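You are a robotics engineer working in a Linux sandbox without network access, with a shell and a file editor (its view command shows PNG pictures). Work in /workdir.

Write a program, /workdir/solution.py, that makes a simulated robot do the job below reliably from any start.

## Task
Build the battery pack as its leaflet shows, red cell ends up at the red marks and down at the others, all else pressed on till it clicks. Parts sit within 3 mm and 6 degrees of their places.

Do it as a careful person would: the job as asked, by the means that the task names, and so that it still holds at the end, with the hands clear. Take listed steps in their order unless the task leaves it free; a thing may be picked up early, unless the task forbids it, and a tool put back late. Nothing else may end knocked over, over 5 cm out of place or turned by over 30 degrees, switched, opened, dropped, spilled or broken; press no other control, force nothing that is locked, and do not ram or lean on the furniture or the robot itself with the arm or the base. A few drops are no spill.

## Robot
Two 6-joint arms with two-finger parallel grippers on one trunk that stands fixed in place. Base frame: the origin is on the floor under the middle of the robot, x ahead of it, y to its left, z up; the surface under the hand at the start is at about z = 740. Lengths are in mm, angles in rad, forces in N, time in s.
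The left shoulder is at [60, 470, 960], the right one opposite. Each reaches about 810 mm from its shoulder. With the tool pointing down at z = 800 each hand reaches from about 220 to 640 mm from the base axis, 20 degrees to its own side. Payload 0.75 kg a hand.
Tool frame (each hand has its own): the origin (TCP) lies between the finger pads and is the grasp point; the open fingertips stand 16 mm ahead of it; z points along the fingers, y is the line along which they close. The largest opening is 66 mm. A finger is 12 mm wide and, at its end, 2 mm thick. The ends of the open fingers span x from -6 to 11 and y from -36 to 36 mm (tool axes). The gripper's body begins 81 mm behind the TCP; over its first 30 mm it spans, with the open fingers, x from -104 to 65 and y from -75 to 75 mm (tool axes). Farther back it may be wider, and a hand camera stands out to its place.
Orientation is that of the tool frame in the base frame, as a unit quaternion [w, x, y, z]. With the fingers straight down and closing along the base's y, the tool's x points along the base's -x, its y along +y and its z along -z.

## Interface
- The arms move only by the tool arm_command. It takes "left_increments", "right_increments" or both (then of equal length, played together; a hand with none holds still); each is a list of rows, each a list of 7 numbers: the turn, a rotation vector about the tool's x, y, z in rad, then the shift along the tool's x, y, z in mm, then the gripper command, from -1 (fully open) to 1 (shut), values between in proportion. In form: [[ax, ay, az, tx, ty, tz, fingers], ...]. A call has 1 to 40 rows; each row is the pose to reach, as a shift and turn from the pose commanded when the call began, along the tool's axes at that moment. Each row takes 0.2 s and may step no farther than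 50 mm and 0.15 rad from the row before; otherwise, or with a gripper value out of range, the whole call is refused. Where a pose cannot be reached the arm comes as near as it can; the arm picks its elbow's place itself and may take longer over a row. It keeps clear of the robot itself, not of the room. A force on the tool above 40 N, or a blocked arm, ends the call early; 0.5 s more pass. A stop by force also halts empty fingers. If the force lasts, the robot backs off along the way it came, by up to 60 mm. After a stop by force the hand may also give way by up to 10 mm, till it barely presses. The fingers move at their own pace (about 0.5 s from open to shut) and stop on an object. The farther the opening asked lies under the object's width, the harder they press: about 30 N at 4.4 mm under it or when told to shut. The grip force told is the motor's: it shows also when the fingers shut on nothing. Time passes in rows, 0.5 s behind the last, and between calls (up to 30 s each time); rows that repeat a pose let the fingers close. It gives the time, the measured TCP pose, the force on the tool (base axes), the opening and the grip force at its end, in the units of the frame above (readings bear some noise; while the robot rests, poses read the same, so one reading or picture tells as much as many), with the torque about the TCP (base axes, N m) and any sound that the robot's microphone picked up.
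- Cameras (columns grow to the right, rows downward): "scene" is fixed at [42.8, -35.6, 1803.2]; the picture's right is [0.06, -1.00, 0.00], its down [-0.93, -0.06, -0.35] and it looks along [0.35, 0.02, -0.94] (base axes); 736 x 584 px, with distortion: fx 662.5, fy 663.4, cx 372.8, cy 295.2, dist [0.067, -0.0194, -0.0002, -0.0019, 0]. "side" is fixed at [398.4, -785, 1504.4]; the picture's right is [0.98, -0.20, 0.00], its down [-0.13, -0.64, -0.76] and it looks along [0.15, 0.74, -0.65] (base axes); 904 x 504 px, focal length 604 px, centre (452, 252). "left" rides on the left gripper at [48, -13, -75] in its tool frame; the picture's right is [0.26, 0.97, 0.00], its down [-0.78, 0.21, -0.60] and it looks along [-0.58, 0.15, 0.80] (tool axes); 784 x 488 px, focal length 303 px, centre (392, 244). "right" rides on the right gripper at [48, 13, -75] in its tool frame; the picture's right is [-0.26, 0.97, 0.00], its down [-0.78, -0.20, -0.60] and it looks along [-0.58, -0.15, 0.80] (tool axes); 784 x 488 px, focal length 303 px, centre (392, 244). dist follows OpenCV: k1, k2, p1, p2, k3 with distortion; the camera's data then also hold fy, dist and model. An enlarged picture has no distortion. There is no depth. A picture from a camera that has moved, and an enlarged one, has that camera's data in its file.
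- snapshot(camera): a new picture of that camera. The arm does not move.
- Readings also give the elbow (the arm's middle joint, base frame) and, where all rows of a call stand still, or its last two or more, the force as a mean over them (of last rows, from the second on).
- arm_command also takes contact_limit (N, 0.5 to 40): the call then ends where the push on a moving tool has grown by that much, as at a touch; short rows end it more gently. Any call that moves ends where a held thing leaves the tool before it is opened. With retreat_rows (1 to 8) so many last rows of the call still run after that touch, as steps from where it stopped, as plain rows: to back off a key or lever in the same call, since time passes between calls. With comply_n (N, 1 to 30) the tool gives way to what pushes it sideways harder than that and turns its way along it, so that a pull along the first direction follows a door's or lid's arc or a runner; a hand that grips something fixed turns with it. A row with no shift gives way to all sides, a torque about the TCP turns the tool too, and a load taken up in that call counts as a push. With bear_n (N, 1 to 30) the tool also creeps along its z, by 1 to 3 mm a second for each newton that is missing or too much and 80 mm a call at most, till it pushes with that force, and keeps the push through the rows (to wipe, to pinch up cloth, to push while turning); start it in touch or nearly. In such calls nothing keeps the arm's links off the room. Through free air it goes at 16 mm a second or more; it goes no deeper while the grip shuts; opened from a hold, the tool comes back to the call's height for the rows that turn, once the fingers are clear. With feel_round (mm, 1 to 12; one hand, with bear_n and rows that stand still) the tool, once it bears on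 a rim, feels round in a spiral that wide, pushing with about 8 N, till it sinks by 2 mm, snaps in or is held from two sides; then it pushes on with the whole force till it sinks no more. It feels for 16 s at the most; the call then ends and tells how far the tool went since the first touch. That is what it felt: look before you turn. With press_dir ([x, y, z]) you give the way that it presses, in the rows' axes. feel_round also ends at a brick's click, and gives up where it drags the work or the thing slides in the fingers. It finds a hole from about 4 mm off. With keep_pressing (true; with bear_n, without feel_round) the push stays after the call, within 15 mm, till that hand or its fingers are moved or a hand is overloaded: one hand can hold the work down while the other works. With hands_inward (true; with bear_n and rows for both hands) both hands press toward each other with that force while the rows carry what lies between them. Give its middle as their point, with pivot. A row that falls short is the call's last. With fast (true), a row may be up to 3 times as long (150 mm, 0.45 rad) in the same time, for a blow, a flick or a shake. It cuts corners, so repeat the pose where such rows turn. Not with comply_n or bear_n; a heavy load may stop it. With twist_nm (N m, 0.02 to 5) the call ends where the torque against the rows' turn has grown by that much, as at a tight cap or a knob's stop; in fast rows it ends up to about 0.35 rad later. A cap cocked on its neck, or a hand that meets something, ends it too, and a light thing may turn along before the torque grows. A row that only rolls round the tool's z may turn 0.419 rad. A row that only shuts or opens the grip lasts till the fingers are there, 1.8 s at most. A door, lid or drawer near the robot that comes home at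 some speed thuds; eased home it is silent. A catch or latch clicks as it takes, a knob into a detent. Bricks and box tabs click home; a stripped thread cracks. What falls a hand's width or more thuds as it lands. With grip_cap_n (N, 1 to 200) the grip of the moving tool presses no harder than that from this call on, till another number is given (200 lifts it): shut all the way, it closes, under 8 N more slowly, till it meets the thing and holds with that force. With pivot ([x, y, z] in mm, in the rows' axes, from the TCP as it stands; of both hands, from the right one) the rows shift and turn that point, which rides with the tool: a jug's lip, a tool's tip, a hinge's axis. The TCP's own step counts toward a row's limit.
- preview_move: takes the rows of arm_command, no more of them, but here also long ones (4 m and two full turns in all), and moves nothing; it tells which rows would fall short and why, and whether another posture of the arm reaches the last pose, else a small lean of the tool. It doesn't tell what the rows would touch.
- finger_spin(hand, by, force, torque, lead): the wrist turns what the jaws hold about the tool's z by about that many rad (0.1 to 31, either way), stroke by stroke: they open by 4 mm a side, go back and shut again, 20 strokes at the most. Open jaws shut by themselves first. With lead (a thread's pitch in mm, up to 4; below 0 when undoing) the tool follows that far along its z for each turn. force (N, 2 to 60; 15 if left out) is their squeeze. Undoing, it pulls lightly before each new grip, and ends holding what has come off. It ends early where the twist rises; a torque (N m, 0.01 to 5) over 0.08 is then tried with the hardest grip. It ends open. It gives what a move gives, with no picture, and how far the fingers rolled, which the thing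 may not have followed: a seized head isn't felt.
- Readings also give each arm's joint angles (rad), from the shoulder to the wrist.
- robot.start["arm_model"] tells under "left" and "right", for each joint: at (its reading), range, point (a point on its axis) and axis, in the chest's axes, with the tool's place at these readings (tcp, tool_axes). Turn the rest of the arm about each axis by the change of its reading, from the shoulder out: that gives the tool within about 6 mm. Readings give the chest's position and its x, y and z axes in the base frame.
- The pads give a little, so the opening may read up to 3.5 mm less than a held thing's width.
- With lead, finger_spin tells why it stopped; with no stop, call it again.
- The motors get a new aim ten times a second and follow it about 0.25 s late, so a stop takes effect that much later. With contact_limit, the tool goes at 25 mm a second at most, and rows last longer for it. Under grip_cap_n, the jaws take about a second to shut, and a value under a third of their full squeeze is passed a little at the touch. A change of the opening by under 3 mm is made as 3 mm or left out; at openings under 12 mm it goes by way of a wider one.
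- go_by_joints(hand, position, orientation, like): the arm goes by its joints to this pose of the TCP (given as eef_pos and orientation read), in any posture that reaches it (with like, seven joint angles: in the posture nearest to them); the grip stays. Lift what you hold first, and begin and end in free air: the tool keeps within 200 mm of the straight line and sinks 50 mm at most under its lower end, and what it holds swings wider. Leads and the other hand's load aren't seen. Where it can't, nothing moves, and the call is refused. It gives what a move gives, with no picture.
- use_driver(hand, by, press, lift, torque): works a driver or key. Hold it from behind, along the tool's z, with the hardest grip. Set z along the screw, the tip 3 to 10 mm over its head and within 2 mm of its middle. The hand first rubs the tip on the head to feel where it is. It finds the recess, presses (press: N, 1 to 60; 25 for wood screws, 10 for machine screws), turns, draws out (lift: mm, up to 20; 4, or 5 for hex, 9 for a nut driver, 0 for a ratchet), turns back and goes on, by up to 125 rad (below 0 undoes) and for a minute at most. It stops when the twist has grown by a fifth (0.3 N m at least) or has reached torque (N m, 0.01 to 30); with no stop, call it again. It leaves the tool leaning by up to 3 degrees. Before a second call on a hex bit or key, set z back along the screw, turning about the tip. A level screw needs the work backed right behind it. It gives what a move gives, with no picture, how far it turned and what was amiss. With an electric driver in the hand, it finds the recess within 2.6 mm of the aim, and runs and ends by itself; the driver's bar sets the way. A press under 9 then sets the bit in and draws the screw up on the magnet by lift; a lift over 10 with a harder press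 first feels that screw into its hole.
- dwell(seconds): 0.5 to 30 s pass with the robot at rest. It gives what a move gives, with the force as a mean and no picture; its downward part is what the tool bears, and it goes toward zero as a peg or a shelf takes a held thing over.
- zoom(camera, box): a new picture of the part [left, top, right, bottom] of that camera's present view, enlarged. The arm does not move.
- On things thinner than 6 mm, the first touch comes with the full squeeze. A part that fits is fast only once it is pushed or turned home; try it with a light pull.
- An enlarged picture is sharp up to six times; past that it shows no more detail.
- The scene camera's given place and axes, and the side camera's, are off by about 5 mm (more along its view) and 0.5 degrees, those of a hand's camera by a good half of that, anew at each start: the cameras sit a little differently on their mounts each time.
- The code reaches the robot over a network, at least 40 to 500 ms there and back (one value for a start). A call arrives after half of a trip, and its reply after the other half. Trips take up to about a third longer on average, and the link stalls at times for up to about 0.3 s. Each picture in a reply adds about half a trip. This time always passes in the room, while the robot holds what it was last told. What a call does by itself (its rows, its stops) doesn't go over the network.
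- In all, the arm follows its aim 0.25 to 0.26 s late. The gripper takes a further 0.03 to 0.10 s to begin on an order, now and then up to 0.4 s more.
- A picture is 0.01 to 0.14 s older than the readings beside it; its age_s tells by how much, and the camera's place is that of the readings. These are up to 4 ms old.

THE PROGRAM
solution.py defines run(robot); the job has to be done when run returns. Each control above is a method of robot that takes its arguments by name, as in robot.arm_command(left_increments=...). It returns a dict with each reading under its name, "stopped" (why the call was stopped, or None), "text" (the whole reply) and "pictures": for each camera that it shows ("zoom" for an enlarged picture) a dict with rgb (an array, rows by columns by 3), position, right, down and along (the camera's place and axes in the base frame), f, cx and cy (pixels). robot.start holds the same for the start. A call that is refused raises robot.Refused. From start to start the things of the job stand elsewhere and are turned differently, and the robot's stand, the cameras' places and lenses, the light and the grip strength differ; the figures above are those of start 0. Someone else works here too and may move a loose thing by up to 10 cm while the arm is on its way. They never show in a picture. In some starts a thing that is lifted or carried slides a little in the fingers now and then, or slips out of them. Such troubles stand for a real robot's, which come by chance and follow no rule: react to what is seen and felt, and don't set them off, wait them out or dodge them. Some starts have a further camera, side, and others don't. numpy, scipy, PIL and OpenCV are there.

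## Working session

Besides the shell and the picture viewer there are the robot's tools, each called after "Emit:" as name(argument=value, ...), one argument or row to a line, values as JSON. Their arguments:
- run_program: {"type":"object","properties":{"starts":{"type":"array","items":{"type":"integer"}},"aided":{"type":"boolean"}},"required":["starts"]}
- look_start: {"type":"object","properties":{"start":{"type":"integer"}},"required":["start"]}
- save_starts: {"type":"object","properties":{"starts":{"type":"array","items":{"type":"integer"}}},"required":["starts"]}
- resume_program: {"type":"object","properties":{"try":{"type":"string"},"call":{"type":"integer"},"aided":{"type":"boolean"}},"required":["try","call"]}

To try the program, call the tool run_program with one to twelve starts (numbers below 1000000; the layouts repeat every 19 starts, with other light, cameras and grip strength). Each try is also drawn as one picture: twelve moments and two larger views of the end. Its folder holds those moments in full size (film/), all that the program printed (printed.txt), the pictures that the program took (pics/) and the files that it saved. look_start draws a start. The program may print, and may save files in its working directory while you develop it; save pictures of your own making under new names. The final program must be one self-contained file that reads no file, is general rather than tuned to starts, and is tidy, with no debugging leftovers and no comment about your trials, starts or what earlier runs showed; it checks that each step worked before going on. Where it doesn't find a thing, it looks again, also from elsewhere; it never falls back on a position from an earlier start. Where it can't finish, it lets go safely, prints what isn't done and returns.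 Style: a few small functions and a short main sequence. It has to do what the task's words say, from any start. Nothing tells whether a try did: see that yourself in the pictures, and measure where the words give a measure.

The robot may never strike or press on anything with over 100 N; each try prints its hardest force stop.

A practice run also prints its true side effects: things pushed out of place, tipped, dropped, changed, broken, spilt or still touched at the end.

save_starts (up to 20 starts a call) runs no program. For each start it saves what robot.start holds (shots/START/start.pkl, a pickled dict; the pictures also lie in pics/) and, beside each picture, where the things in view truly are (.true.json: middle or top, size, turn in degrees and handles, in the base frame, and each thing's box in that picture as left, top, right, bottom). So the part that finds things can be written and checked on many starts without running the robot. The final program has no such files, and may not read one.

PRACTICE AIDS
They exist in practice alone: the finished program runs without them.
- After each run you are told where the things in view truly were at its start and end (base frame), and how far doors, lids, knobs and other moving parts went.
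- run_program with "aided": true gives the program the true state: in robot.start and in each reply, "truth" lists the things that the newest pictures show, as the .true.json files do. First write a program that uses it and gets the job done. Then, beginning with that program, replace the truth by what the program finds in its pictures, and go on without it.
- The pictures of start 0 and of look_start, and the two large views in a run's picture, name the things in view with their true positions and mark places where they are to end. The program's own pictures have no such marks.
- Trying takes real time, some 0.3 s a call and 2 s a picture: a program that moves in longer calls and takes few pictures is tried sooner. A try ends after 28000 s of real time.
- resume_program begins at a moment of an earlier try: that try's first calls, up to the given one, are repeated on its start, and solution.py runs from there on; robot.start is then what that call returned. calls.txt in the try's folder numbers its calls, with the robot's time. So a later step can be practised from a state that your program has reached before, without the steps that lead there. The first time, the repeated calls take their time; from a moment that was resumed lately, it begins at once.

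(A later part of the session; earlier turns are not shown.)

```bash
cd /workdir && wc -l src/*.py && cat src/a_geom.py src/b_fit.py
```

```text
  157 src/a_geom.py
  192 src/b_fit.py
  121 src/c_parts.py
  225 src/d_scene.py
  360 src/e_arm.py
  138 src/f_plan.py
  270 src/g_job.py
  295 src/h_work.py
 1758 total
import copy
import functools
import itertools

import cv2
import numpy as np
from scipy.linalg import block_diag
from scipy.optimize import least_squares, lsq_linear
from scipy.spatial import cKDTree
from scipy.spatial.transform import Rotation

# ---------------------------------------------------------------- poses (mm, rad)

X, Y, Z = np.eye(3)
DEG = np.pi / 180
inv, norm = np.linalg.inv, np.linalg.norm


def pose(turn=(0, 0, 0), at=(0, 0, 0)):
    """A 4x4 pose from a rotation vector or matrix and a position."""
    turn = np.asarray(turn, float)
    T = np.eye(4)
    T[:3, :3] = cv2.Rodrigues(turn)[0] if turn.ndim == 1 else turn
    T[:3, 3] = at
    return T


def shift(x=0, y=0, z=0):
    return pose(at=(x, y, z))


def apply(T, points):
    return np.asarray(points, float) @ T[:3, :3].T + T[:3, 3]


def twist(T):
    """Rotation vector and position of a pose, as six numbers."""
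    return np.r_[Rotation.from_matrix(T[:3, :3]).as_rotvec(), T[:3, 3]]


def untwist(v):
    return pose(v[:3], v[3:])


def adjoint(T):
    """The matrix that takes a small twist from the pose's own axes into the outer ones."""
    R = T[:3, :3]
    return np.block([[R, 0 * R], [np.cross(T[:3, 3], R.T).T, R]])


def unit(v):
    return v / (norm(v, axis=-1, keepdims=True) + 1e-12)


# ---------------------------------------------------------------- shapes

class Shape:
    """Convex solids (corners, planes, colour), and short pieces of the edges that a camera may see on them.

    A row of edges holds middle, direction, the two faces' normals, length and whether
    the edge shows on the outline only (0), always (1) or off the outline only (2).
    """

    def __init__(self, edges, solids=()):
        self.edges, self.solids = edges, list(solids)

    def __add__(self, other):
        return Shape(np.vstack([self.edges, other.edges]), self.solids + other.solids)

    def at(self, T):
        edges = self.edges.copy()
        edges[:, :12] = (edges[:, :12].reshape(-1, 3) @ T[:3, :3].T).reshape(-1, 12)
        edges[:, :3] += T[:3, 3]
        return Shape(edges, [(apply(T, corners), planes @ inv(T), colour) for corners, planes, colour in self.solids])

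    def dyed(self, colour):
        return Shape(self.edges, [(corners, planes, colour) for corners, planes, _ in self.solids])

    def corners(self):
        return np.vstack([corners for corners, _, _ in self.solids])


NOTHING = Shape(np.zeros((0, 14)))


def cut(a, b, n1, n2, crisp):
    """Edges from a to b, cut into pieces of about 2.5 mm."""
    length = norm(b - a, axis=1)
    count = np.ceil(length / 2.513).astype(int)
    i = np.repeat(np.arange(len(a)), count)
    t = np.concatenate([(np.arange(n) + .5) / n for n in count])[:, None]
    return np.c_[a[i] + t * (b - a)[i], unit(b - a)[i], n1[i], n2[i], length[i] / count[i], crisp[i]]


def rect(w, d, z, r=0):
    """A rectangle at height z, its corners rounded by r."""
    arc = np.array([0, 30, 60, 90] if r else [0]) * DEG
    return np.array([[sx * (w / 2 - r) + r * np.cos(a + k * np.pi / 2),
                      sy * (d / 2 - r) + r * np.sin(a + k * np.pi / 2), z]
                     for k, (sx, sy) in enumerate([(1, 1), (-1, 1), (-1, -1), (1, -1)]) for a in arc])


def circle(diameter, z, n=24):
    a = np.arange(n) * 2 * np.pi / n
    return np.c_[diameter / 2 * np.cos(a), diameter / 2 * np.sin(a), np.full(n, z)]


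def solid(*rings):
    """The convex solid through these rings, listed from the bottom up."""
    v = np.array(rings)
    nxt = np.roll(v, -1, 1)
    side = unit(np.cross(nxt[1:] - v[:-1], v[1:] - nxt[:-1]))
    cap = np.broadcast_to(Z, v[:1].shape)
    faces = np.concatenate([-cap, side, cap])
    a, b, n1, n2 = (np.concatenate(pair).reshape(-1, 3) for pair in (
        (v, v[:-1]), (nxt, v[1:]), (faces[:-1], side), (faces[1:], np.roll(side, 1, 1))))
    normals = np.vstack([side.reshape(-1, 3), -Z, Z])
    corners = v.reshape(-1, 3)
    planes = np.c_[normals, -(corners @ normals.T).max(0)]
    return Shape(cut(a, b, n1, n2, (n1 * n2).sum(1) < .75), [(corners, planes, None)])


def box(w, d, z0, z1, r=0, creased=True):
    """A block with edges rounded by r; if creased, these show inside its outline too."""
    if not r:
        return solid(rect(w, d, z0), rect(w, d, z1))
    steps = [(r * (1 - np.sin(a)), r * (1 - np.cos(a))) for a in np.array([10, 45, 90]) * DEG]
    heights = [(i, z0 + h) for i, h in steps] + [(i, z1 - h) for i, h in steps[::-1]]
    creases = box(w - .58 * r, d - .58 * r, z0 + .29 * r, z1 - .29 * r).edges
    creases[:, 13] = 2
    return solid(*[rect(w - 2 * i, d - 2 * i, z, r - i) for i, z in heights]) + (Shape(creases) if creased else NOTHING)


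def rod(*levels, n=24):
    """A round solid from (diameter, height) pairs."""
    return solid(*[circle(diameter, z, n) for diameter, z in levels])


def mark(ring):
    """The outline of a hole or a print on a face that looks up."""
    up = np.broadcast_to(Z, ring.shape)
    return Shape(cut(ring, np.roll(ring, -1, 0), up, up, np.ones(len(ring))))


def row(shape, *places):
    return sum((shape.at(shift(*place)) for place in places), NOTHING)


def hidden(points, eye, solids, grow=-.15):
    """Which points have one of the solids between them and the eye."""
    out = np.zeros(len(points), bool)
    for _, planes, _ in solids:
        here = points @ planes[:, :3].T + planes[:, 3] - grow
        slope = planes[:, :3] @ eye + planes[:, 3] - grow - here
        t = -here / np.where(abs(slope) < 1e-9, 1e-9, slope)
        out |= np.where(slope < 0, t, 0).max(1).clip(0) < np.where(slope >= 0, t, 1).min(1).clip(None, 1)
    return out


# ---------------------------------------------------------------- fitting shapes to pictures

class View:
    """A picture, its camera's pose, and what may stand in the way. Back takes a held part to where it was at the time."""

    back = np.eye(4)

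    def __init__(self, picture, T=None, screen=NOTHING):
        self.rgb, self.f = picture["rgb"], picture["f"]
        self.centre = np.array([picture["cx"], picture["cy"]]) - .5
        self.size = np.array(self.rgb.shape[1::-1])
        self.T = camera_pose(picture) if T is None else T
        self.screen = screen

    def tone(self):
        return cv2.GaussianBlur(np.log(self.rgb.astype(np.float32) + 25), (0, 0), 1.0)

    def around(self, point, radius):
        """The part of the view within so many millimetres of a point."""
        uv, r = self.project(point), radius * self.scale(point)
        low = (uv - r).clip(0, self.size - 16).astype(int)
        high = (uv + r).clip(low + 16, self.size).astype(int)
        cx, cy = self.centre + .5 - low
        return View(dict(rgb=self.rgb[low[1]:high[1], low[0]:high[0]], f=self.f, cx=cx, cy=cy), self.T, self.screen)

    def project(self, points):
        local = apply(inv(self.T), points)
        return local[..., :2] / local[..., 2:].clip(1) * self.f + self.centre

    def cast(self, uv, height):
        """Where the rays through these pixels meet a level plane."""
        uv = np.asarray(uv, float)
        rays = np.concatenate([(uv - self.centre) / self.f, np.ones_like(uv[..., :1])], -1) @ self.T[:3, :3].T
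        return self.T[:3, 3] + rays * (height - self.T[2, 3]) / rays[..., 2:]

    def scale(self, point):
        """Pixels per millimetre at a point."""
        return self.f / max(apply(inv(self.T), point)[2], 1)

    def paint(self, shape):
        """For each pixel, the number of the shape's solid that it shows, or -1."""
        canvas = np.full(self.size[::-1], -1, np.int16)
        for i in np.argsort([corners[:, 2].max() for corners, _, _ in shape.solids]):
            hull = cv2.convexHull(self.project(shape.solids[i][0]).clip(-9999, 9999).astype(np.float32))
            cv2.fillConvexPoly(canvas, hull.round().astype(np.int32), int(i))
        return canvas

    def edges(self, shape, T, screen=NOTHING):
        """The edge pieces in sight: point on the shape, pixel, normal, length in pixels."""
        e, eye = shape.edges, apply(inv(T), self.T[:3, 3])
        sight = unit(eye - e[:, :3])
        a, b = (sight * e[:, 6:9]).sum(1), (sight * e[:, 9:12]).sum(1)
        e = e[((a * b < 0) & (e[:, 13] < 2)) | ((e[:, 13] > 0) & (np.minimum(a, b) > .1 * e[:, 13]))]
        uv = self.project(apply(T, e[:, :3]))
        along = self.project(apply(T, e[:, :3] + e[:, 3:6] * e[:, 12:13])) - uv
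        keep = ((uv > 3) & (uv < self.size - 4)).all(1)
        keep[keep] = ~hidden(e[keep, :3], eye, shape.solids)
        keep[keep] = ~hidden(apply(T, e[keep, :3]), self.T[:3, 3], self.screen.solids + screen.solids, .1)
        return e[keep, :3], uv[keep], unit(along[keep]) @ [[0, 1], [-1, 0]], norm(along[keep], axis=1)

    def nearest_edge(self, uv, normal, length, reach):
        """How far along each normal the likeliest edge lies, and how clear it is (0 to 1)."""
        steps = np.arange(-np.ceil(reach) - 2, np.ceil(reach) + 3)
        across = uv[:, None] + steps[:, None] * normal[:, None]
        along = (normal @ [[0, -1], [1, 0]] * length[:, None])[:, None]
        profile = sum(cv2.remap(self.tone, (across + k * along).astype(np.float32), None, cv2.INTER_LINEAR,
                                borderMode=cv2.BORDER_REPLICATE) for k in np.linspace(-.4, .4, 5)) / 5
        slope = norm(profile[:, 2:] - profile[:, :-2], axis=2)
        before, peak, after = slope[:, :-2], slope[:, 1:-1], slope[:, 2:]
        clear = peak ** 2 / (peak ** 2 + .1 ** 2) * (peak >= np.maximum(before, after))
        offset = steps[2:-2] + ((before - after) / np.minimum(before - 2 * peak + after, -1e-6) / 2).clip(-1, 1)
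        best = (clear * peak ** .25 * np.exp(-(offset / reach) ** 2)).argmax(1)
        rows = np.arange(len(uv))
        return offset[rows, best], clear[rows, best]

    def edge_maps(self, shrink):
        """How clearly an edge with each of eight normals shows, in a picture so much smaller."""
        tone = cv2.resize(self.tone, None, fx=1 / shrink, fy=1 / shrink, interpolation=cv2.INTER_AREA)
        gx, gy = (cv2.Sobel(tone, cv2.CV_32F, i, 1 - i) / 4 for i in (1, 0))
        xx, xy, yy = ((a * b).sum(2) for a, b in ((gx, gx), (gx, gy), (gy, gy)))
        maps = [((xx - yy) * np.cos(2 * a) + 2 * xy * np.sin(2 * a) - .4 * (xx + yy)).clip(0) / (xx + yy + .02)
                for a in np.arange(8) * np.pi / 8]
        return [cv2.GaussianBlur(m.astype(np.float32), (0, 0), 1.0) for m in maps]


def camera_pose(picture):
    axes = np.c_[picture["right"], picture["down"], picture["along"]]
    return pose(Rotation.from_matrix(axes).as_matrix(), picture["position"])


def spread(turn, slide, axes=np.eye(3)):
    """Information matrix for a pose known to so many degrees and millimetres about and along these axes."""
    A = np.kron(np.eye(2), axes)
    return A @ np.diag(1 / np.r_[np.ones(3) * turn * DEG, np.ones(3) * slide] ** 2) @ A.T


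def own_axes(info, T):
    A = np.kron(np.eye(2), T[:3, :3])
    return A.T @ info @ A


class Match:
    """The edge pieces of a shape, paired with the edges that a view shows within some millimetres of them."""

    def __init__(self, view, shape, T, reach, screen=NOTHING):
        self.view, (self.points, uv, self.normal, self.length) = view, view.edges(shape, T, screen)
        if len(uv):
            self.scale = view.scale(apply(T, self.points.mean(0)))
            self.reach = max(reach * self.scale, 2.5)
            offset, self.clear = view.nearest_edge(uv, self.normal, self.length, self.reach)
            self.target = (uv * self.normal).sum(1) + offset

    def weigh(self, T):
        """What the pairs tell of a pose: information, pull, length of edges met and of all edges."""
        if len(self.points) < 6:
            return np.zeros((6, 6)), np.zeros(6), 0, 1e-6
        local, normal, sigma = inv(self.view.T) @ T, self.normal, .4 + .1 * self.scale
        p = apply(local, self.points)
        miss = self.target - (self.view.project(apply(T, self.points)) * normal).sum(1)
        grad = np.c_[normal, -(normal * p[:, :2]).sum(1) / p[:, 2]] * self.view.f / p[:, 2:] @ local[:3, :3]
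        J, met = np.c_[np.cross(self.points, grad), grad], self.clear * self.length / self.scale
        w = met / 5 / sigma ** 2 / (1 + (miss / (.4 * self.reach)) ** 2) ** 2
        return J.T @ (J * w[:, None]), J.T @ (miss * w), met @ np.exp(-(miss / (2 * sigma)) ** 2), self.length.sum() / self.scale


def refine(views, shape, T, prior, info, reaches=(2.5, 1.6, 1, .6, .4)):
    """Pull a shape's pose onto the edges in the views. Gives pose, share of edges found, information."""
    info = own_axes(info, prior)
    for reach in reaches:
        matches = [Match(view, shape, T, reach) for view in views]
        for _ in range(3):
            seen, pull, met, total = map(sum, zip(*(match.weigh(T) for match in matches)))
            T = T @ untwist(np.linalg.solve(seen + info, pull - info @ twist(inv(prior) @ T)))
    return T, met / max(total, 40), seen


def best_fit(fits, habit=0):
    """The fit that finds most of its edges; the first one is favoured by habit."""
    return max(enumerate(fits), key=lambda item: item[1][1] + habit * (item[0] == 0))[1]


def line_up(views, pair, priors):
    """Fit two things to views from several places; all cameras but the first may be a little off.

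    Priors hold a pose and an information matrix for each thing. Gives the share of the second
    thing's edges that at least two of the views show.
    """
    def placed(i, k):
        return views[k].back @ pair[i].T if i else pair[i].T

    free = pair + views[1:]
    priors = priors + [(view.T, spread(.35, 1.5)) for view in views[1:]]
    infos, slots = [own_axes(info, T) for T, info in priors], np.eye(6 * len(free)).reshape(len(free), 6, -1)
    for reach in (3, 2.2, 1.6, 1, .6, .4):
        matches = {(i, k): Match(view, thing.kind.shape, placed(i, k), reach, pair[1 - i].kind.shape.at(placed(1 - i, k)))
                   for i, thing in enumerate(pair) for k, view in enumerate(views)}
        for _ in range(3):
            known, shares = block_diag(*infos), []
            pulls = -known @ np.concatenate([twist(inv(T) @ item.T) for item, (T, _) in zip(free, priors)])
            for (i, k), match in matches.items():
                seen, pull, met, total = match.weigh(placed(i, k))
                A = slots[i] - (k > 0) * adjoint(inv(placed(i, k)) @ views[k].T) @ slots[k + 1]
                known, pulls = known + A.T @ seen @ A, pulls + A.T @ pull
                shares += [(met + 10) / (total + 20)] * i
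            for item, step in zip(free, np.linalg.solve(known, pulls).reshape(-1, 6)):
                item.T = item.T @ untwist(step)
    return sorted(shares)[-2]


def sweep(views, shape, guesses, radius, count, axes=(X, Y)):
    """Slide guessed poses along two axes by up to radius. Gives the few that suit all the views best."""
    middle = apply(guesses[0], shape.edges[:, :3].mean(0))
    steps = np.linspace(-radius, radius, 2 * int(min(radius * 1.5, 80)) + 1)
    offsets = np.dstack(np.meshgrid(steps, steps)) @ np.array(axes)
    scores = np.zeros((len(guesses), len(steps), len(steps)), np.float32)
    for view in views:
        shrink = max(view.scale(middle) / 2, 1)
        moves = ((view.project(middle + offsets) - view.project(middle)) / shrink).clip(-200, 200)
        r = int(abs(moves).max()) + 1
        maps = [np.pad(m, r + 1) for m in view.edge_maps(shrink)]
        for total, T in zip(scores, guesses):
            _, uv, normal, length = view.edges(shape, T)
            kinds = np.round(np.arctan2(normal[:, 1], normal[:, 0]) * 8 / np.pi).astype(int) % 8
            weights, score = length / (length.sum() + 20 * view.scale(middle)), np.zeros((2 * r + 1,) * 2, np.float32)
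            for (u, v), kind, w in zip(np.round((uv + .5) / shrink + .5).astype(int), kinds, np.float32(weights)):
                score += w * maps[kind][v:v + 2 * r + 1, u:u + 2 * r + 1]
            total += cv2.remap(score, np.float32(moves + r), None, cv2.INTER_LINEAR)
    tops = np.argwhere(scores >= [cv2.dilate(total, np.ones((5, 5))) for total in scores])
    return [pose(at=offsets[i, j]) @ guesses[k] for k, i, j in tops[np.argsort(-scores[tuple(tops.T)])[:count]]]
```

```bash
cd /workdir && cat src/c_parts.py src/d_scene.py
```

```text
# ---------------------------------------------------------------- the parts

TABLE, MAT = 740, 751
TIP = np.array([3.6, 0, 16])  # middle of the fingertips' edge, in the tool frame
UPRIGHT, ON_HEAD = np.eye(4), pose(X * np.pi)
ON_X, ON_Y = pose(Y * np.pi / 2), pose(X * np.pi / 2)


class Kind:
    """A kind of part: its shape, how it can lie, the turns that leave it alike, and how it can be held.

    A pinch is a point between two faces, their normal and their distance.
    Gates are the heights over its seat where its way narrows, leeway how far off it may meet them,
    drop how high over the seat it may be let go, and stand how high the tray holds it. Crown is where a finger may
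    push on it, from the middle of its top.
    """

    def __init__(self, name, shape, colour, rests, turns=1, pinches=(), gates=(), leeway=1, drop=0, stand=0, crown=(0, 0, 0)):
        self.name, self.shape, self.colour, self.rests = name, shape, colour, rests
        self.gates, self.leeway, self.drop, self.stand, self.crown = gates, leeway, drop, stand, crown
        self.small = turns == 2
        self.stable = [rest for rest in rests if abs(rest[2, 2]) < .5 or not self.small]
        self.corners = shape.corners()
        self.middle = (self.corners.min(0) + self.corners.max(0)) / 2
        self.size, self.core = np.ptp(self.corners, axis=0), .6 * self.corners + .4 * self.middle
        self.turns = np.array([pose(Z * 2 * np.pi * k / turns) for k in range(turns)])
        grips = []
        for (point, axis, width), pitch, side, depth in itertools.product(
                pinches, np.arange(0, 360, 7.5) * DEG, (1, -1), (5, 2.5, 0, -2)):
            ahead = pose(axis * pitch)[:3, :3] @ np.roll(axis, 1)
            R = np.c_[np.cross(side * axis, ahead), side * axis, ahead]
            grips.append((pose(R, point + depth * ahead - R @ TIP), width, depth))
        self.grips, self.widths, self.depths = (np.array([grip[i] for grip in grips]) for i in range(3))
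        self.merits = self.depths / 10

    def held_by(self, grips, widths, merits):
        """The same kind with other grips."""
        kind = copy.copy(self)
        kind.grips, kind.widths, kind.merits = np.array(grips), np.array(widths), np.array(merits)
        return kind

    def askew(self, T):
        """The same kind with all grips that catch a part lying at T, also those that meet it off square.

        These are safer where they reach beyond the part's middle, as it may else be squeezed out past the fingertips.
        """
        top, sets = apply(T, self.corners)[:, 2].max(), []
        pivots = np.array([pose(at=TIP - depth * Z) for depth in self.depths])
        for a, b in itertools.product(np.arange(-30, 31, 10) * DEG, repeat=2):
            grips, off = self.grips @ pivots @ pose((a, 0, b)) @ inv(pivots), np.hypot(a, b)
            up = T[2] @ grips
            upper_tip = up @ np.r_[TIP, 1] + abs(up[:, 1]) * self.widths / 2
            keep = (up[:, 2] < -.2) & (abs(up[:, 1]) < .4) & (upper_tip < top - 2) & (off < 37 * DEG)
            grips, beyond = grips[keep], grips[keep]
            beyond[:, :3, 3] += 7 * (grips[:, :3, 2] - up[keep, 2:3] * T[2, :3])
            sets += [(option, self.widths[keep] + 2 * round(6 * off), self.merits[keep] - risk * off)
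                     for option, risk in [(grips, 4)] + [(beyond, 2.5)] * bool(off)]
        return self.held_by(*map(np.concatenate, zip(*sets)))

    def squared(self, grip):
        """A grip as it is once the fingers have shut: square on the faces, with the part midway between them."""
        axes = (self.turns[:, None] @ self.grips)[..., :3, 1].reshape(-1, 3)
        axis, tip = axes[(axes @ grip[:3, 1]).argmax()], apply(grip, TIP)
        return pose(np.cross(grip[:3, 1], axis), tip + axis * ((self.middle - tip) @ axis)) @ pose(at=-tip) @ grip

    def nearest_turn(self, T, like):
        """Of the poses that look the same as T, the one nearest to another."""
        poses = T @ self.turns
        return poses[(poses[:, :3, :3] * like[:3, :3]).sum((1, 2)).argmax()]

    def lying(self, turn, x, y, ground):
        """The pose with this turn that has its middle over (x, y) and rests on the ground."""
        middle = apply(turn, self.middle)
        return shift(x - middle[0], y - middle[1], ground - apply(turn, self.corners)[:, 2].min()) @ turn


def plug(name, colour, body, pins, prints=NOTHING):
    """A small block with pins under it."""
    (w, d, h), lead = np.ptp(body.corners(), axis=0).round(1), -pins.corners()[:, 2].min()
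    pinches = [(Z * h / 2, X, w), (Z * h / 2, Y, d), (Z * (h - lead) / 2, Z, h + lead)]
    return Kind(name, body.dyed(colour) + pins + prints, colour, (ON_X, ON_Y, UPRIGHT, ON_HEAD), 2, pinches, [lead], .6)


def blades(apart, width):
    blade = solid(rect(.5, .55 * width, -8), rect(1.2, width, -6), rect(1.2, width, 0))
    return row(blade, (apart / 2,), (-apart / 2,))


def socket(x, colour, apart, width):
    mouths = row(mark(rect(3.65, width + 2.3, 12.1)), (apart / 2,), (-apart / 2,))
    return (box(21.1, 21.1, 1.6, 12.1).dyed(colour) + mouths).at(shift(x))


POSTS = (-57, 10), (57, -4)
HOLES = [(21 * i, y) for i in range(-2, 3) for y in (-10.5, 10.5)]
HOLDER = Kind("holder", box(130, 54, 0, 44.7, 3).dyed("black") + row(mark(circle(20.2, 44.7)), *HOLES)
              + row(mark(rect(8.85, 5.2, 44.9)), *[(21 * i, -23.2) for i in range(-2, 3)])
              + mark(rect(88.5, 23, 27.2)).at(shift(z=21.8) @ ON_Y)
              + row(rod((7.75, 44.7), (7.75, 70)) + rod((3.75, 70), (3.75, 74.8), (1.5, 76.2), n=12), *POSTS),
              "black", [UPRIGHT], 1, [(Z * 34, Y, 54)])
CELL = Kind("cell", rod((17, -32.5), (18.4, -31.8), (18.4, 22.6)).dyed("green") + mark(circle(14.2, 32.5)).at(ON_HEAD)
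            + rod((18.5, 22.6), (18.5, 31.8), (16.9, 32.6)).dyed("red") + mark(circle(7.4, 32.7, 12)),
            "green", [UPRIGHT, ON_HEAD, ON_Y], 24, [(Z * z, X, 18.4) for z in (-22, 0, 22)], [40], drop=22)
BOARD = Kind("board", box(122.2, 43.8, 0, 1.6) + row(mark(circle(4.9, 1.6, 12)), *POSTS)
             + socket(-34, "yellow", 8.9, 5.2) + socket(0, "black", 12, 8) + socket(34, "white", 8, 4.2),
             "yellow", [UPRIGHT], 1, [(Z * 10.5, Y, 21)], [6.2], .8, stand=10)
FUSE = plug("fuse", "yellow", box(19, 10.2, 0, 13, 1), blades(8.9, 5.2))
BLOCK = plug("terminal block", "black", box(26, 30, 0, 21, 1), blades(12, 8), row(mark(rect(2, 22.4, 21)), (-8,), (0,), (8,)))
GAUGE = plug("gauge", "white", box(16, 24, 0, 20, 1), blades(8, 4.2),
             row(mark(rect(7.2, 3.2, 20)), *[(0, y) for y in (-7.5, -2.5, 2.5, 7.5)]))
BUTTON = plug("button", "black", box(14, 22, 0, 10, 1.25, False),
              solid(rect(3.8, 9.8, -7), rect(6, 12, -5.9), rect(6, 12, 0)).dyed("black"))
ROUND_WINDOWS = (row(box(130, 10.6, 0, 56.4), (0, 21.8), (0, -21.8)) + box(50.5, 33, 0, 56.4).at(shift(-39.75))
                 + box(10.3, 33, 0, 56.4).at(shift(19.65)) + box(21.8, 33, 0, 56.4).at(shift(54.1)))
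LID = Kind("lid", Shape(box(130, 54.2, 0, 56.4).edges, ROUND_WINDOWS.solids).dyed("yellow")
           + row(box(79.2, 4.7, 56.4, 60.2), (0, 22.4), (0, -22.4))
           + mark(rect(29, 33, 56.4)) + row(mark(rect(18.4, 27.4, 56.4)), (34,)) + row(mark(rect(6.4, 13.4, 56.4)), (54,), (-54,))
           + row(mark(rect(60.4, 2.9, 27.2)).at(ON_Y), *[(0, 0, z) for z in (11.5, 16.5, 21.5)]),
           "yellow", [UPRIGHT], 1, [(Z * 46, Y, 54)], [30, 5.5, 1], .8, crown=(-26, 0, -3.8))
LID.merits += ((LID.grips @ [48, 0, -75, 1])[:, 2] - 130).clip(None, 0) / 20  # the hand's camera has to see into the windows
PARTS = LID, BOARD, CELL, BLOCK, FUSE, GAUGE, BUTTON
# ---------------------------------------------------------------- the table, as the scene camera shows it

# log red/green, log blue/green and log brightness, each against the mat's, and their spreads
COLOURS = dict(mat=(0, 0, -.1, .09, .08, .3), wood=(.38, -.4, 0, .07, .09, .25), white=(.22, -.15, .48, .06, .07, .2),
               black=(.22, -.12, -.65, .06, .07, .45), yellow=(.38, -.88, .05, .12, .2, .4),
               green=(-.45, -.4, -.4, .25, .15, .35), red=(1.2, -.15, -.3, .35, .15, .35))
GRID = np.stack(np.meshgrid(np.arange(170., 800, 2), np.arange(-520., 520, 2), indexing="ij"), -1)
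TRUNK = np.float32(np.where(abs(GRID[..., 1]) < 370, 852 * (GRID[..., 0] < 180), 900 * (GRID[..., 0] < 190)))
RAIL, FIXTURE = 22, 20  # how high the tray's end rails and its rings and stands are, over the mat
RING = rod((34, 0), (34, FIXTURE), n=12)


def cell_of(points):
    """Where points lie in the grid of the height maps."""
    return ((np.asarray(points)[..., :2] - GRID[0, 0]) / 2 + .5).astype(int).clip(0, np.array(GRID.shape[:2]) - 1)


def heights_at(heights, points):
    at = cell_of(points)
    return heights[at[..., 0], at[..., 1]]


def with_shape(heights, shape):
    """A height map with a shape put on it."""
    heights = heights.copy()
    for corners, _, _ in shape.solids:
        layer = cv2.fillConvexPoly(np.zeros_like(heights), cv2.convexHull(cell_of(corners)[:, ::-1].astype(np.int32)),
                                   float(corners[:, 2].max()))
        np.maximum(heights, layer, out=heights)
    return heights


def grown(image, radius):
    return cv2.dilate(image, cv2.getStructuringElement(cv2.MORPH_ELLIPSE, (2 * radius + 1,) * 2))


def opened(mask, size):
    return cv2.morphologyEx(mask.astype(np.uint8), cv2.MORPH_OPEN, np.ones((size, size)))


def hull_of(mask, least):
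    """The convex hull round all patches of a mask that have so many pixels."""
    _, labels, stats, _ = cv2.connectedComponentsWithStats(mask)
    points = cv2.findNonZero(mask * (stats[labels, cv2.CC_STAT_AREA] >= least))
    return np.zeros_like(mask) if points is None else cv2.fillConvexPoly(np.zeros_like(mask), cv2.convexHull(points), 1)


def panorama(robot):
    """The work area in one picture, put together from enlarged ones."""
    whole = View(robot.snapshot(camera="scene")["pictures"]["scene"])
    uv = whole.project(list(itertools.product((220, 730), (-450, 450), (TABLE, TABLE + 80))))
    low, high, tile = uv.min(0).clip(0), uv.max(0).clip(None, whole.size), whole.size // 4
    counts = np.ceil((high - low - 6) / (tile - 6)).astype(int)
    corners = itertools.product(*(np.linspace(a, b, n).astype(int) for a, b, n in zip(low, high - tile, counts)))
    return stitch([robot.zoom(camera="scene", box=np.r_[corner, corner + tile].tolist())["pictures"]["zoom"]
                   for corner in corners])


def stitch(tiles):
    f = tiles[0]["f"]
    spans = np.array([(np.outer((0, 1), tile["rgb"].shape[1::-1]) - (tile["cx"], tile["cy"])) * f / tile["f"] for tile in tiles])
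    low = spans.min((0, 1))
    width, height = (spans.max((0, 1)) - low).astype(int)
    rgb = np.full((height, width, 3), 110, np.uint8)
    for tile, span in zip(tiles, spans):
        k = f / tile["f"]
        cv2.warpAffine(tile["rgb"], np.c_[k * np.eye(2), span[0] - low + (k - 1) / 2], (width, height), rgb,
                       cv2.INTER_LINEAR, cv2.BORDER_TRANSPARENT)
    return dict(tiles[0], rgb=rgb, cx=-low[0], cy=-low[1])


def colour_odds(rgb, mat):
    """For each colour, how likely each pixel has it."""
    middles, spreads = np.split(np.float32(list(COLOURS.values()))[..., None], 2, 1)
    odds = np.empty((len(COLOURS),) + rgb.shape[:2], np.float16)
    for i, line in enumerate(cv2.blur(rgb, (3, 3))):
        r, g, b = np.log((line + np.float32(10)) / np.float32(mat + 10)).T
        traits = np.array([r - g, b - g, ((r + g + b) / 3).clip(-1)])
        likely = (1 + (((traits - middles) / spreads) ** 2).sum(1) / 6) ** -4
        odds[:, i] = likely / (likely.sum(0) + .005)
    return dict(zip(COLOURS, odds))


def level(T):
    """The nearest pose that stands on the mat."""
    return pose(Z * twist(T)[2], (*T[:2, 3], MAT))


def shapes(things):
    return sum((thing.shape() for thing in things), NOTHING)


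class Thing:
    """A part and its pose. It is perched when it was last seen loose on the pack."""

    def __init__(self, kind, T):
        self.kind, self.T, self.perched = kind, T, False

    def shape(self):
        return self.kind.shape.at(self.T)

    def middle(self):
        return apply(self.T, self.kind.middle)

    def top(self):
        return np.r_[self.middle()[:2], apply(self.T, self.kind.corners)[:, 2].max()]


class Survey:
    """One look over the table: the ground, the fixtures on it, and a search for parts."""

    def __init__(self, picture, correction):
        self.see(View(picture, correction @ camera_pose(picture)))
        odds = colour_odds(self.plan(self.view.rgb, MAT), self.mat_colour)
        _, labels, stats, _ = cv2.connectedComponentsWithStats(opened(odds["mat"] > .6, 3))
        middle, size, angle = cv2.minAreaRect(GRID[labels == 1 + stats[1:, cv2.CC_STAT_AREA].argmax()].astype(np.float32))
        tray = pose(Z * (angle + 90 * (size[0] < size[1])) * DEG, (*middle, 0))
        self.ground = with_shape(np.full(GRID.shape[:2], TABLE, np.float32), box(max(size), min(size) + 4, 0, MAT).at(tray))
        rails = row(box(14, min(size) + 8, 0, MAT + RAIL), (max(size) / 2 + 6,), (-max(size) / 2 - 6,))
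        wood = opened(colour_odds(self.plan(self.view.rgb, MAT + FIXTURE / 2), self.mat_colour)["wood"] > .5, 2)
        wood = cv2.morphologyEx(wood, cv2.MORPH_CLOSE, np.ones((7, 7))) * (-grown(-self.ground, 10) == MAT)
        leaflet = hull_of(opened(odds["white"] > .5, 2) * (self.ground == TABLE) * (GRID[..., 0] > middle[0]), 400)
        self.fixed = with_shape(np.maximum(self.ground + FIXTURE * wood + 4 * np.cumsum(leaflet, 0, np.float32), TRUNK), rails.at(tray))
        dark = (odds["black"] + odds["mat"] > .4) & (self.ground == TABLE)
        self.table = (leaflet + opened(dark, 20) == 0) & (abs(GRID[..., 0] - 480) < 240) & (abs(GRID[..., 1] - middle[1]) < max(size) / 2 + 110)

    def see(self, view):
        """Search in this view from now on."""
        self.view, self.cover = view, view.screen
        plan = self.plan(view.rgb, MAT).astype(float)
        self.mat_colour = np.median(plan[(plan[..., 2] > 1.15 * plan[..., 0]) & (plan[..., 1] > 1.1 * plan[..., 0])], 0)
        self.odds = colour_odds(view.rgb, self.mat_colour)

    def plan(self, image, height):
        """The picture laid onto the grid at some height."""
        points = np.dstack([GRID, np.full(GRID.shape[:2], height)])
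        return cv2.remap(cv2.blur(image, (3, 3)), self.view.project(points).astype(np.float32), None, cv2.INTER_LINEAR)

    def blobs(self, kind, taken, count):
        """The likeliest places of patches with the kind's colour and size."""
        patch = np.vstack([corners for corners, _, colour in kind.shape.solids if colour == kind.colour])
        size = np.sort(np.ptp(patch, axis=0))
        height = MAT + size[1] / 2
        tint = np.float32(self.odds[kind.colour]) + np.float32(self.odds["red"]) * (kind is CELL)
        odds = -grown(-grown(self.plan(tint * ~taken, height) * self.table, 1), 1)
        inner, outer = (cv2.blur(odds, (int(n) // 2 | 1,) * 2) for n in (.8 * size[1], 1.5 * size[2] + 10))
        score = inner - outer
        tops = np.argwhere((score >= grown(score, int(size[1] / 3))) & (score > .1))
        tops = tops[np.argsort(-score[tuple(tops.T)])[:count]]
        return [np.r_[GRID[i, j], height] for i, j in tops], patch.mean(0)

    def colour_match(self, thing, taken):
        """How well the picture has the thing's colours inside its outline, and not around it."""
        view, shape = self.view.around(thing.middle(), norm(thing.kind.size)), thing.shape()
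        u, v = (self.view.centre - view.centre).round().astype(int)
        window = np.s_[v:v + view.size[1], u:u + view.size[0]]
        canvas, free = view.paint(shape), ~taken[window]
        shares = [self.odds[colour][window][(canvas == i) & free] for i, (_, _, colour) in enumerate(shape.solids) if colour]
        sizes = np.sqrt([share.size for share in shares]) + 1e-6
        inside = sum(share.sum(dtype=float) / size for share, size in zip(shares, sizes)) / sizes.sum()
        inside *= min(2.5 * free[canvas >= 0].sum() / ((canvas >= 0).sum() + 1), 1)
        rim = (grown(np.uint8(canvas >= 0), 7) > grown(np.uint8(canvas >= 0), 2)) & free
        return max(inside - self.odds[thing.kind.colour][window][rim].sum(dtype=float) / (rim.sum() + 1), 0)

    def examine(self, kind, point, anchor, taken):
        """The best score and pose for a part whose anchor shows at this point."""
        view, results = self.view.around(point, norm(kind.size) + 15), []
        for rest in kind.rests:
            guesses = []
            for turn in yaws(kind, rest):
                T = kind.lying(turn, *point[:2], heights_at(self.ground, point) + kind.stand)
                at = apply(T, anchor)
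                guesses.append(pose(at=view.cast(view.project(point), at[2]) - at) @ T)
            for T, quality in match_resting(view, kind.shape, guesses, 5 + kind.size.max() / 3, 1):
                results.append((2 * np.sqrt(quality * self.colour_match(Thing(kind, T), taken)), T))
        return max(results, key=lambda result: result[0])

    def find(self, kind, count, others, doubts=(), least=.8):
        """Up to count parts of a kind that are not among the other things, the clearest first.

        Doubts are places where a closer look has shown nothing.
        """
        found, known = [], {}
        while len(found) < count:
            there = shapes(others + found)
            self.view.screen, filled = self.cover + there, with_shape(0 * self.ground, there)
            taken = grown(self.view.paint(self.view.screen), 3) >= 0
            points, anchor = self.blobs(kind, taken, 8)
            best, thing = least, None
            for point in map(tuple, points):
                if point not in known:
                    known[point] = self.examine(kind, np.array(point), anchor, taken)
                score, T = known[point]
                score -= .2 * sum(norm(apply(T, kind.middle) - place) < 15 for place in doubts)
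                if score > best and not heights_at(filled, apply(T, kind.core)).any():
                    best, thing = score, Thing(kind, T)
                if best > 1.2:
                    break
            if not thing:
                break
            found.append(thing)
            known = {point: result for point, result in known.items() if norm(point - thing.middle()) > 60}
        self.view.screen = self.cover
        return found


def yaws(kind, rest, step=0):
    """The turns about the vertical that a part lying this way may have, so many degrees apart."""
    alike = len(kind.turns) if abs(rest[2, 2]) > .9 else 1
    return [pose(Z * a) @ rest for a in np.arange(0, 2 * np.pi / alike, (step or (15 if kind.size.max() < 100 else 5)) * DEG)]


def match_resting(view, shape, guesses, radius, give):
    """Fit the best few guesses for a resting shape; give is how unsure its height and tilt are."""
    info = spread(np.array([give, give, 10]), np.array([5, 5, give]))
    return [refine([view], shape, T, T, info)[:2] for T in sweep([view], shape, guesses, radius, 3)]


def match_leaning(view, thing):
    """Fit guesses for a part that leans on something: a small one may be turned any way."""
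    kind, middle = thing.kind, thing.middle()
    count, share = (2000, 1) if kind.size.max() < 70 else (200, .08)
    guesses = [pose(turn, middle) @ pose(at=-middle) @ thing.T for turn in share * Rotation.random(count, 0).as_rotvec()]
    return [refine([view], kind.shape, T, T, spread(15, 8), (4, 2.5, 1.6, 1, .6, .4))[:2]
            for T in sweep([view], kind.shape, guesses, 15, count // 40)]
```

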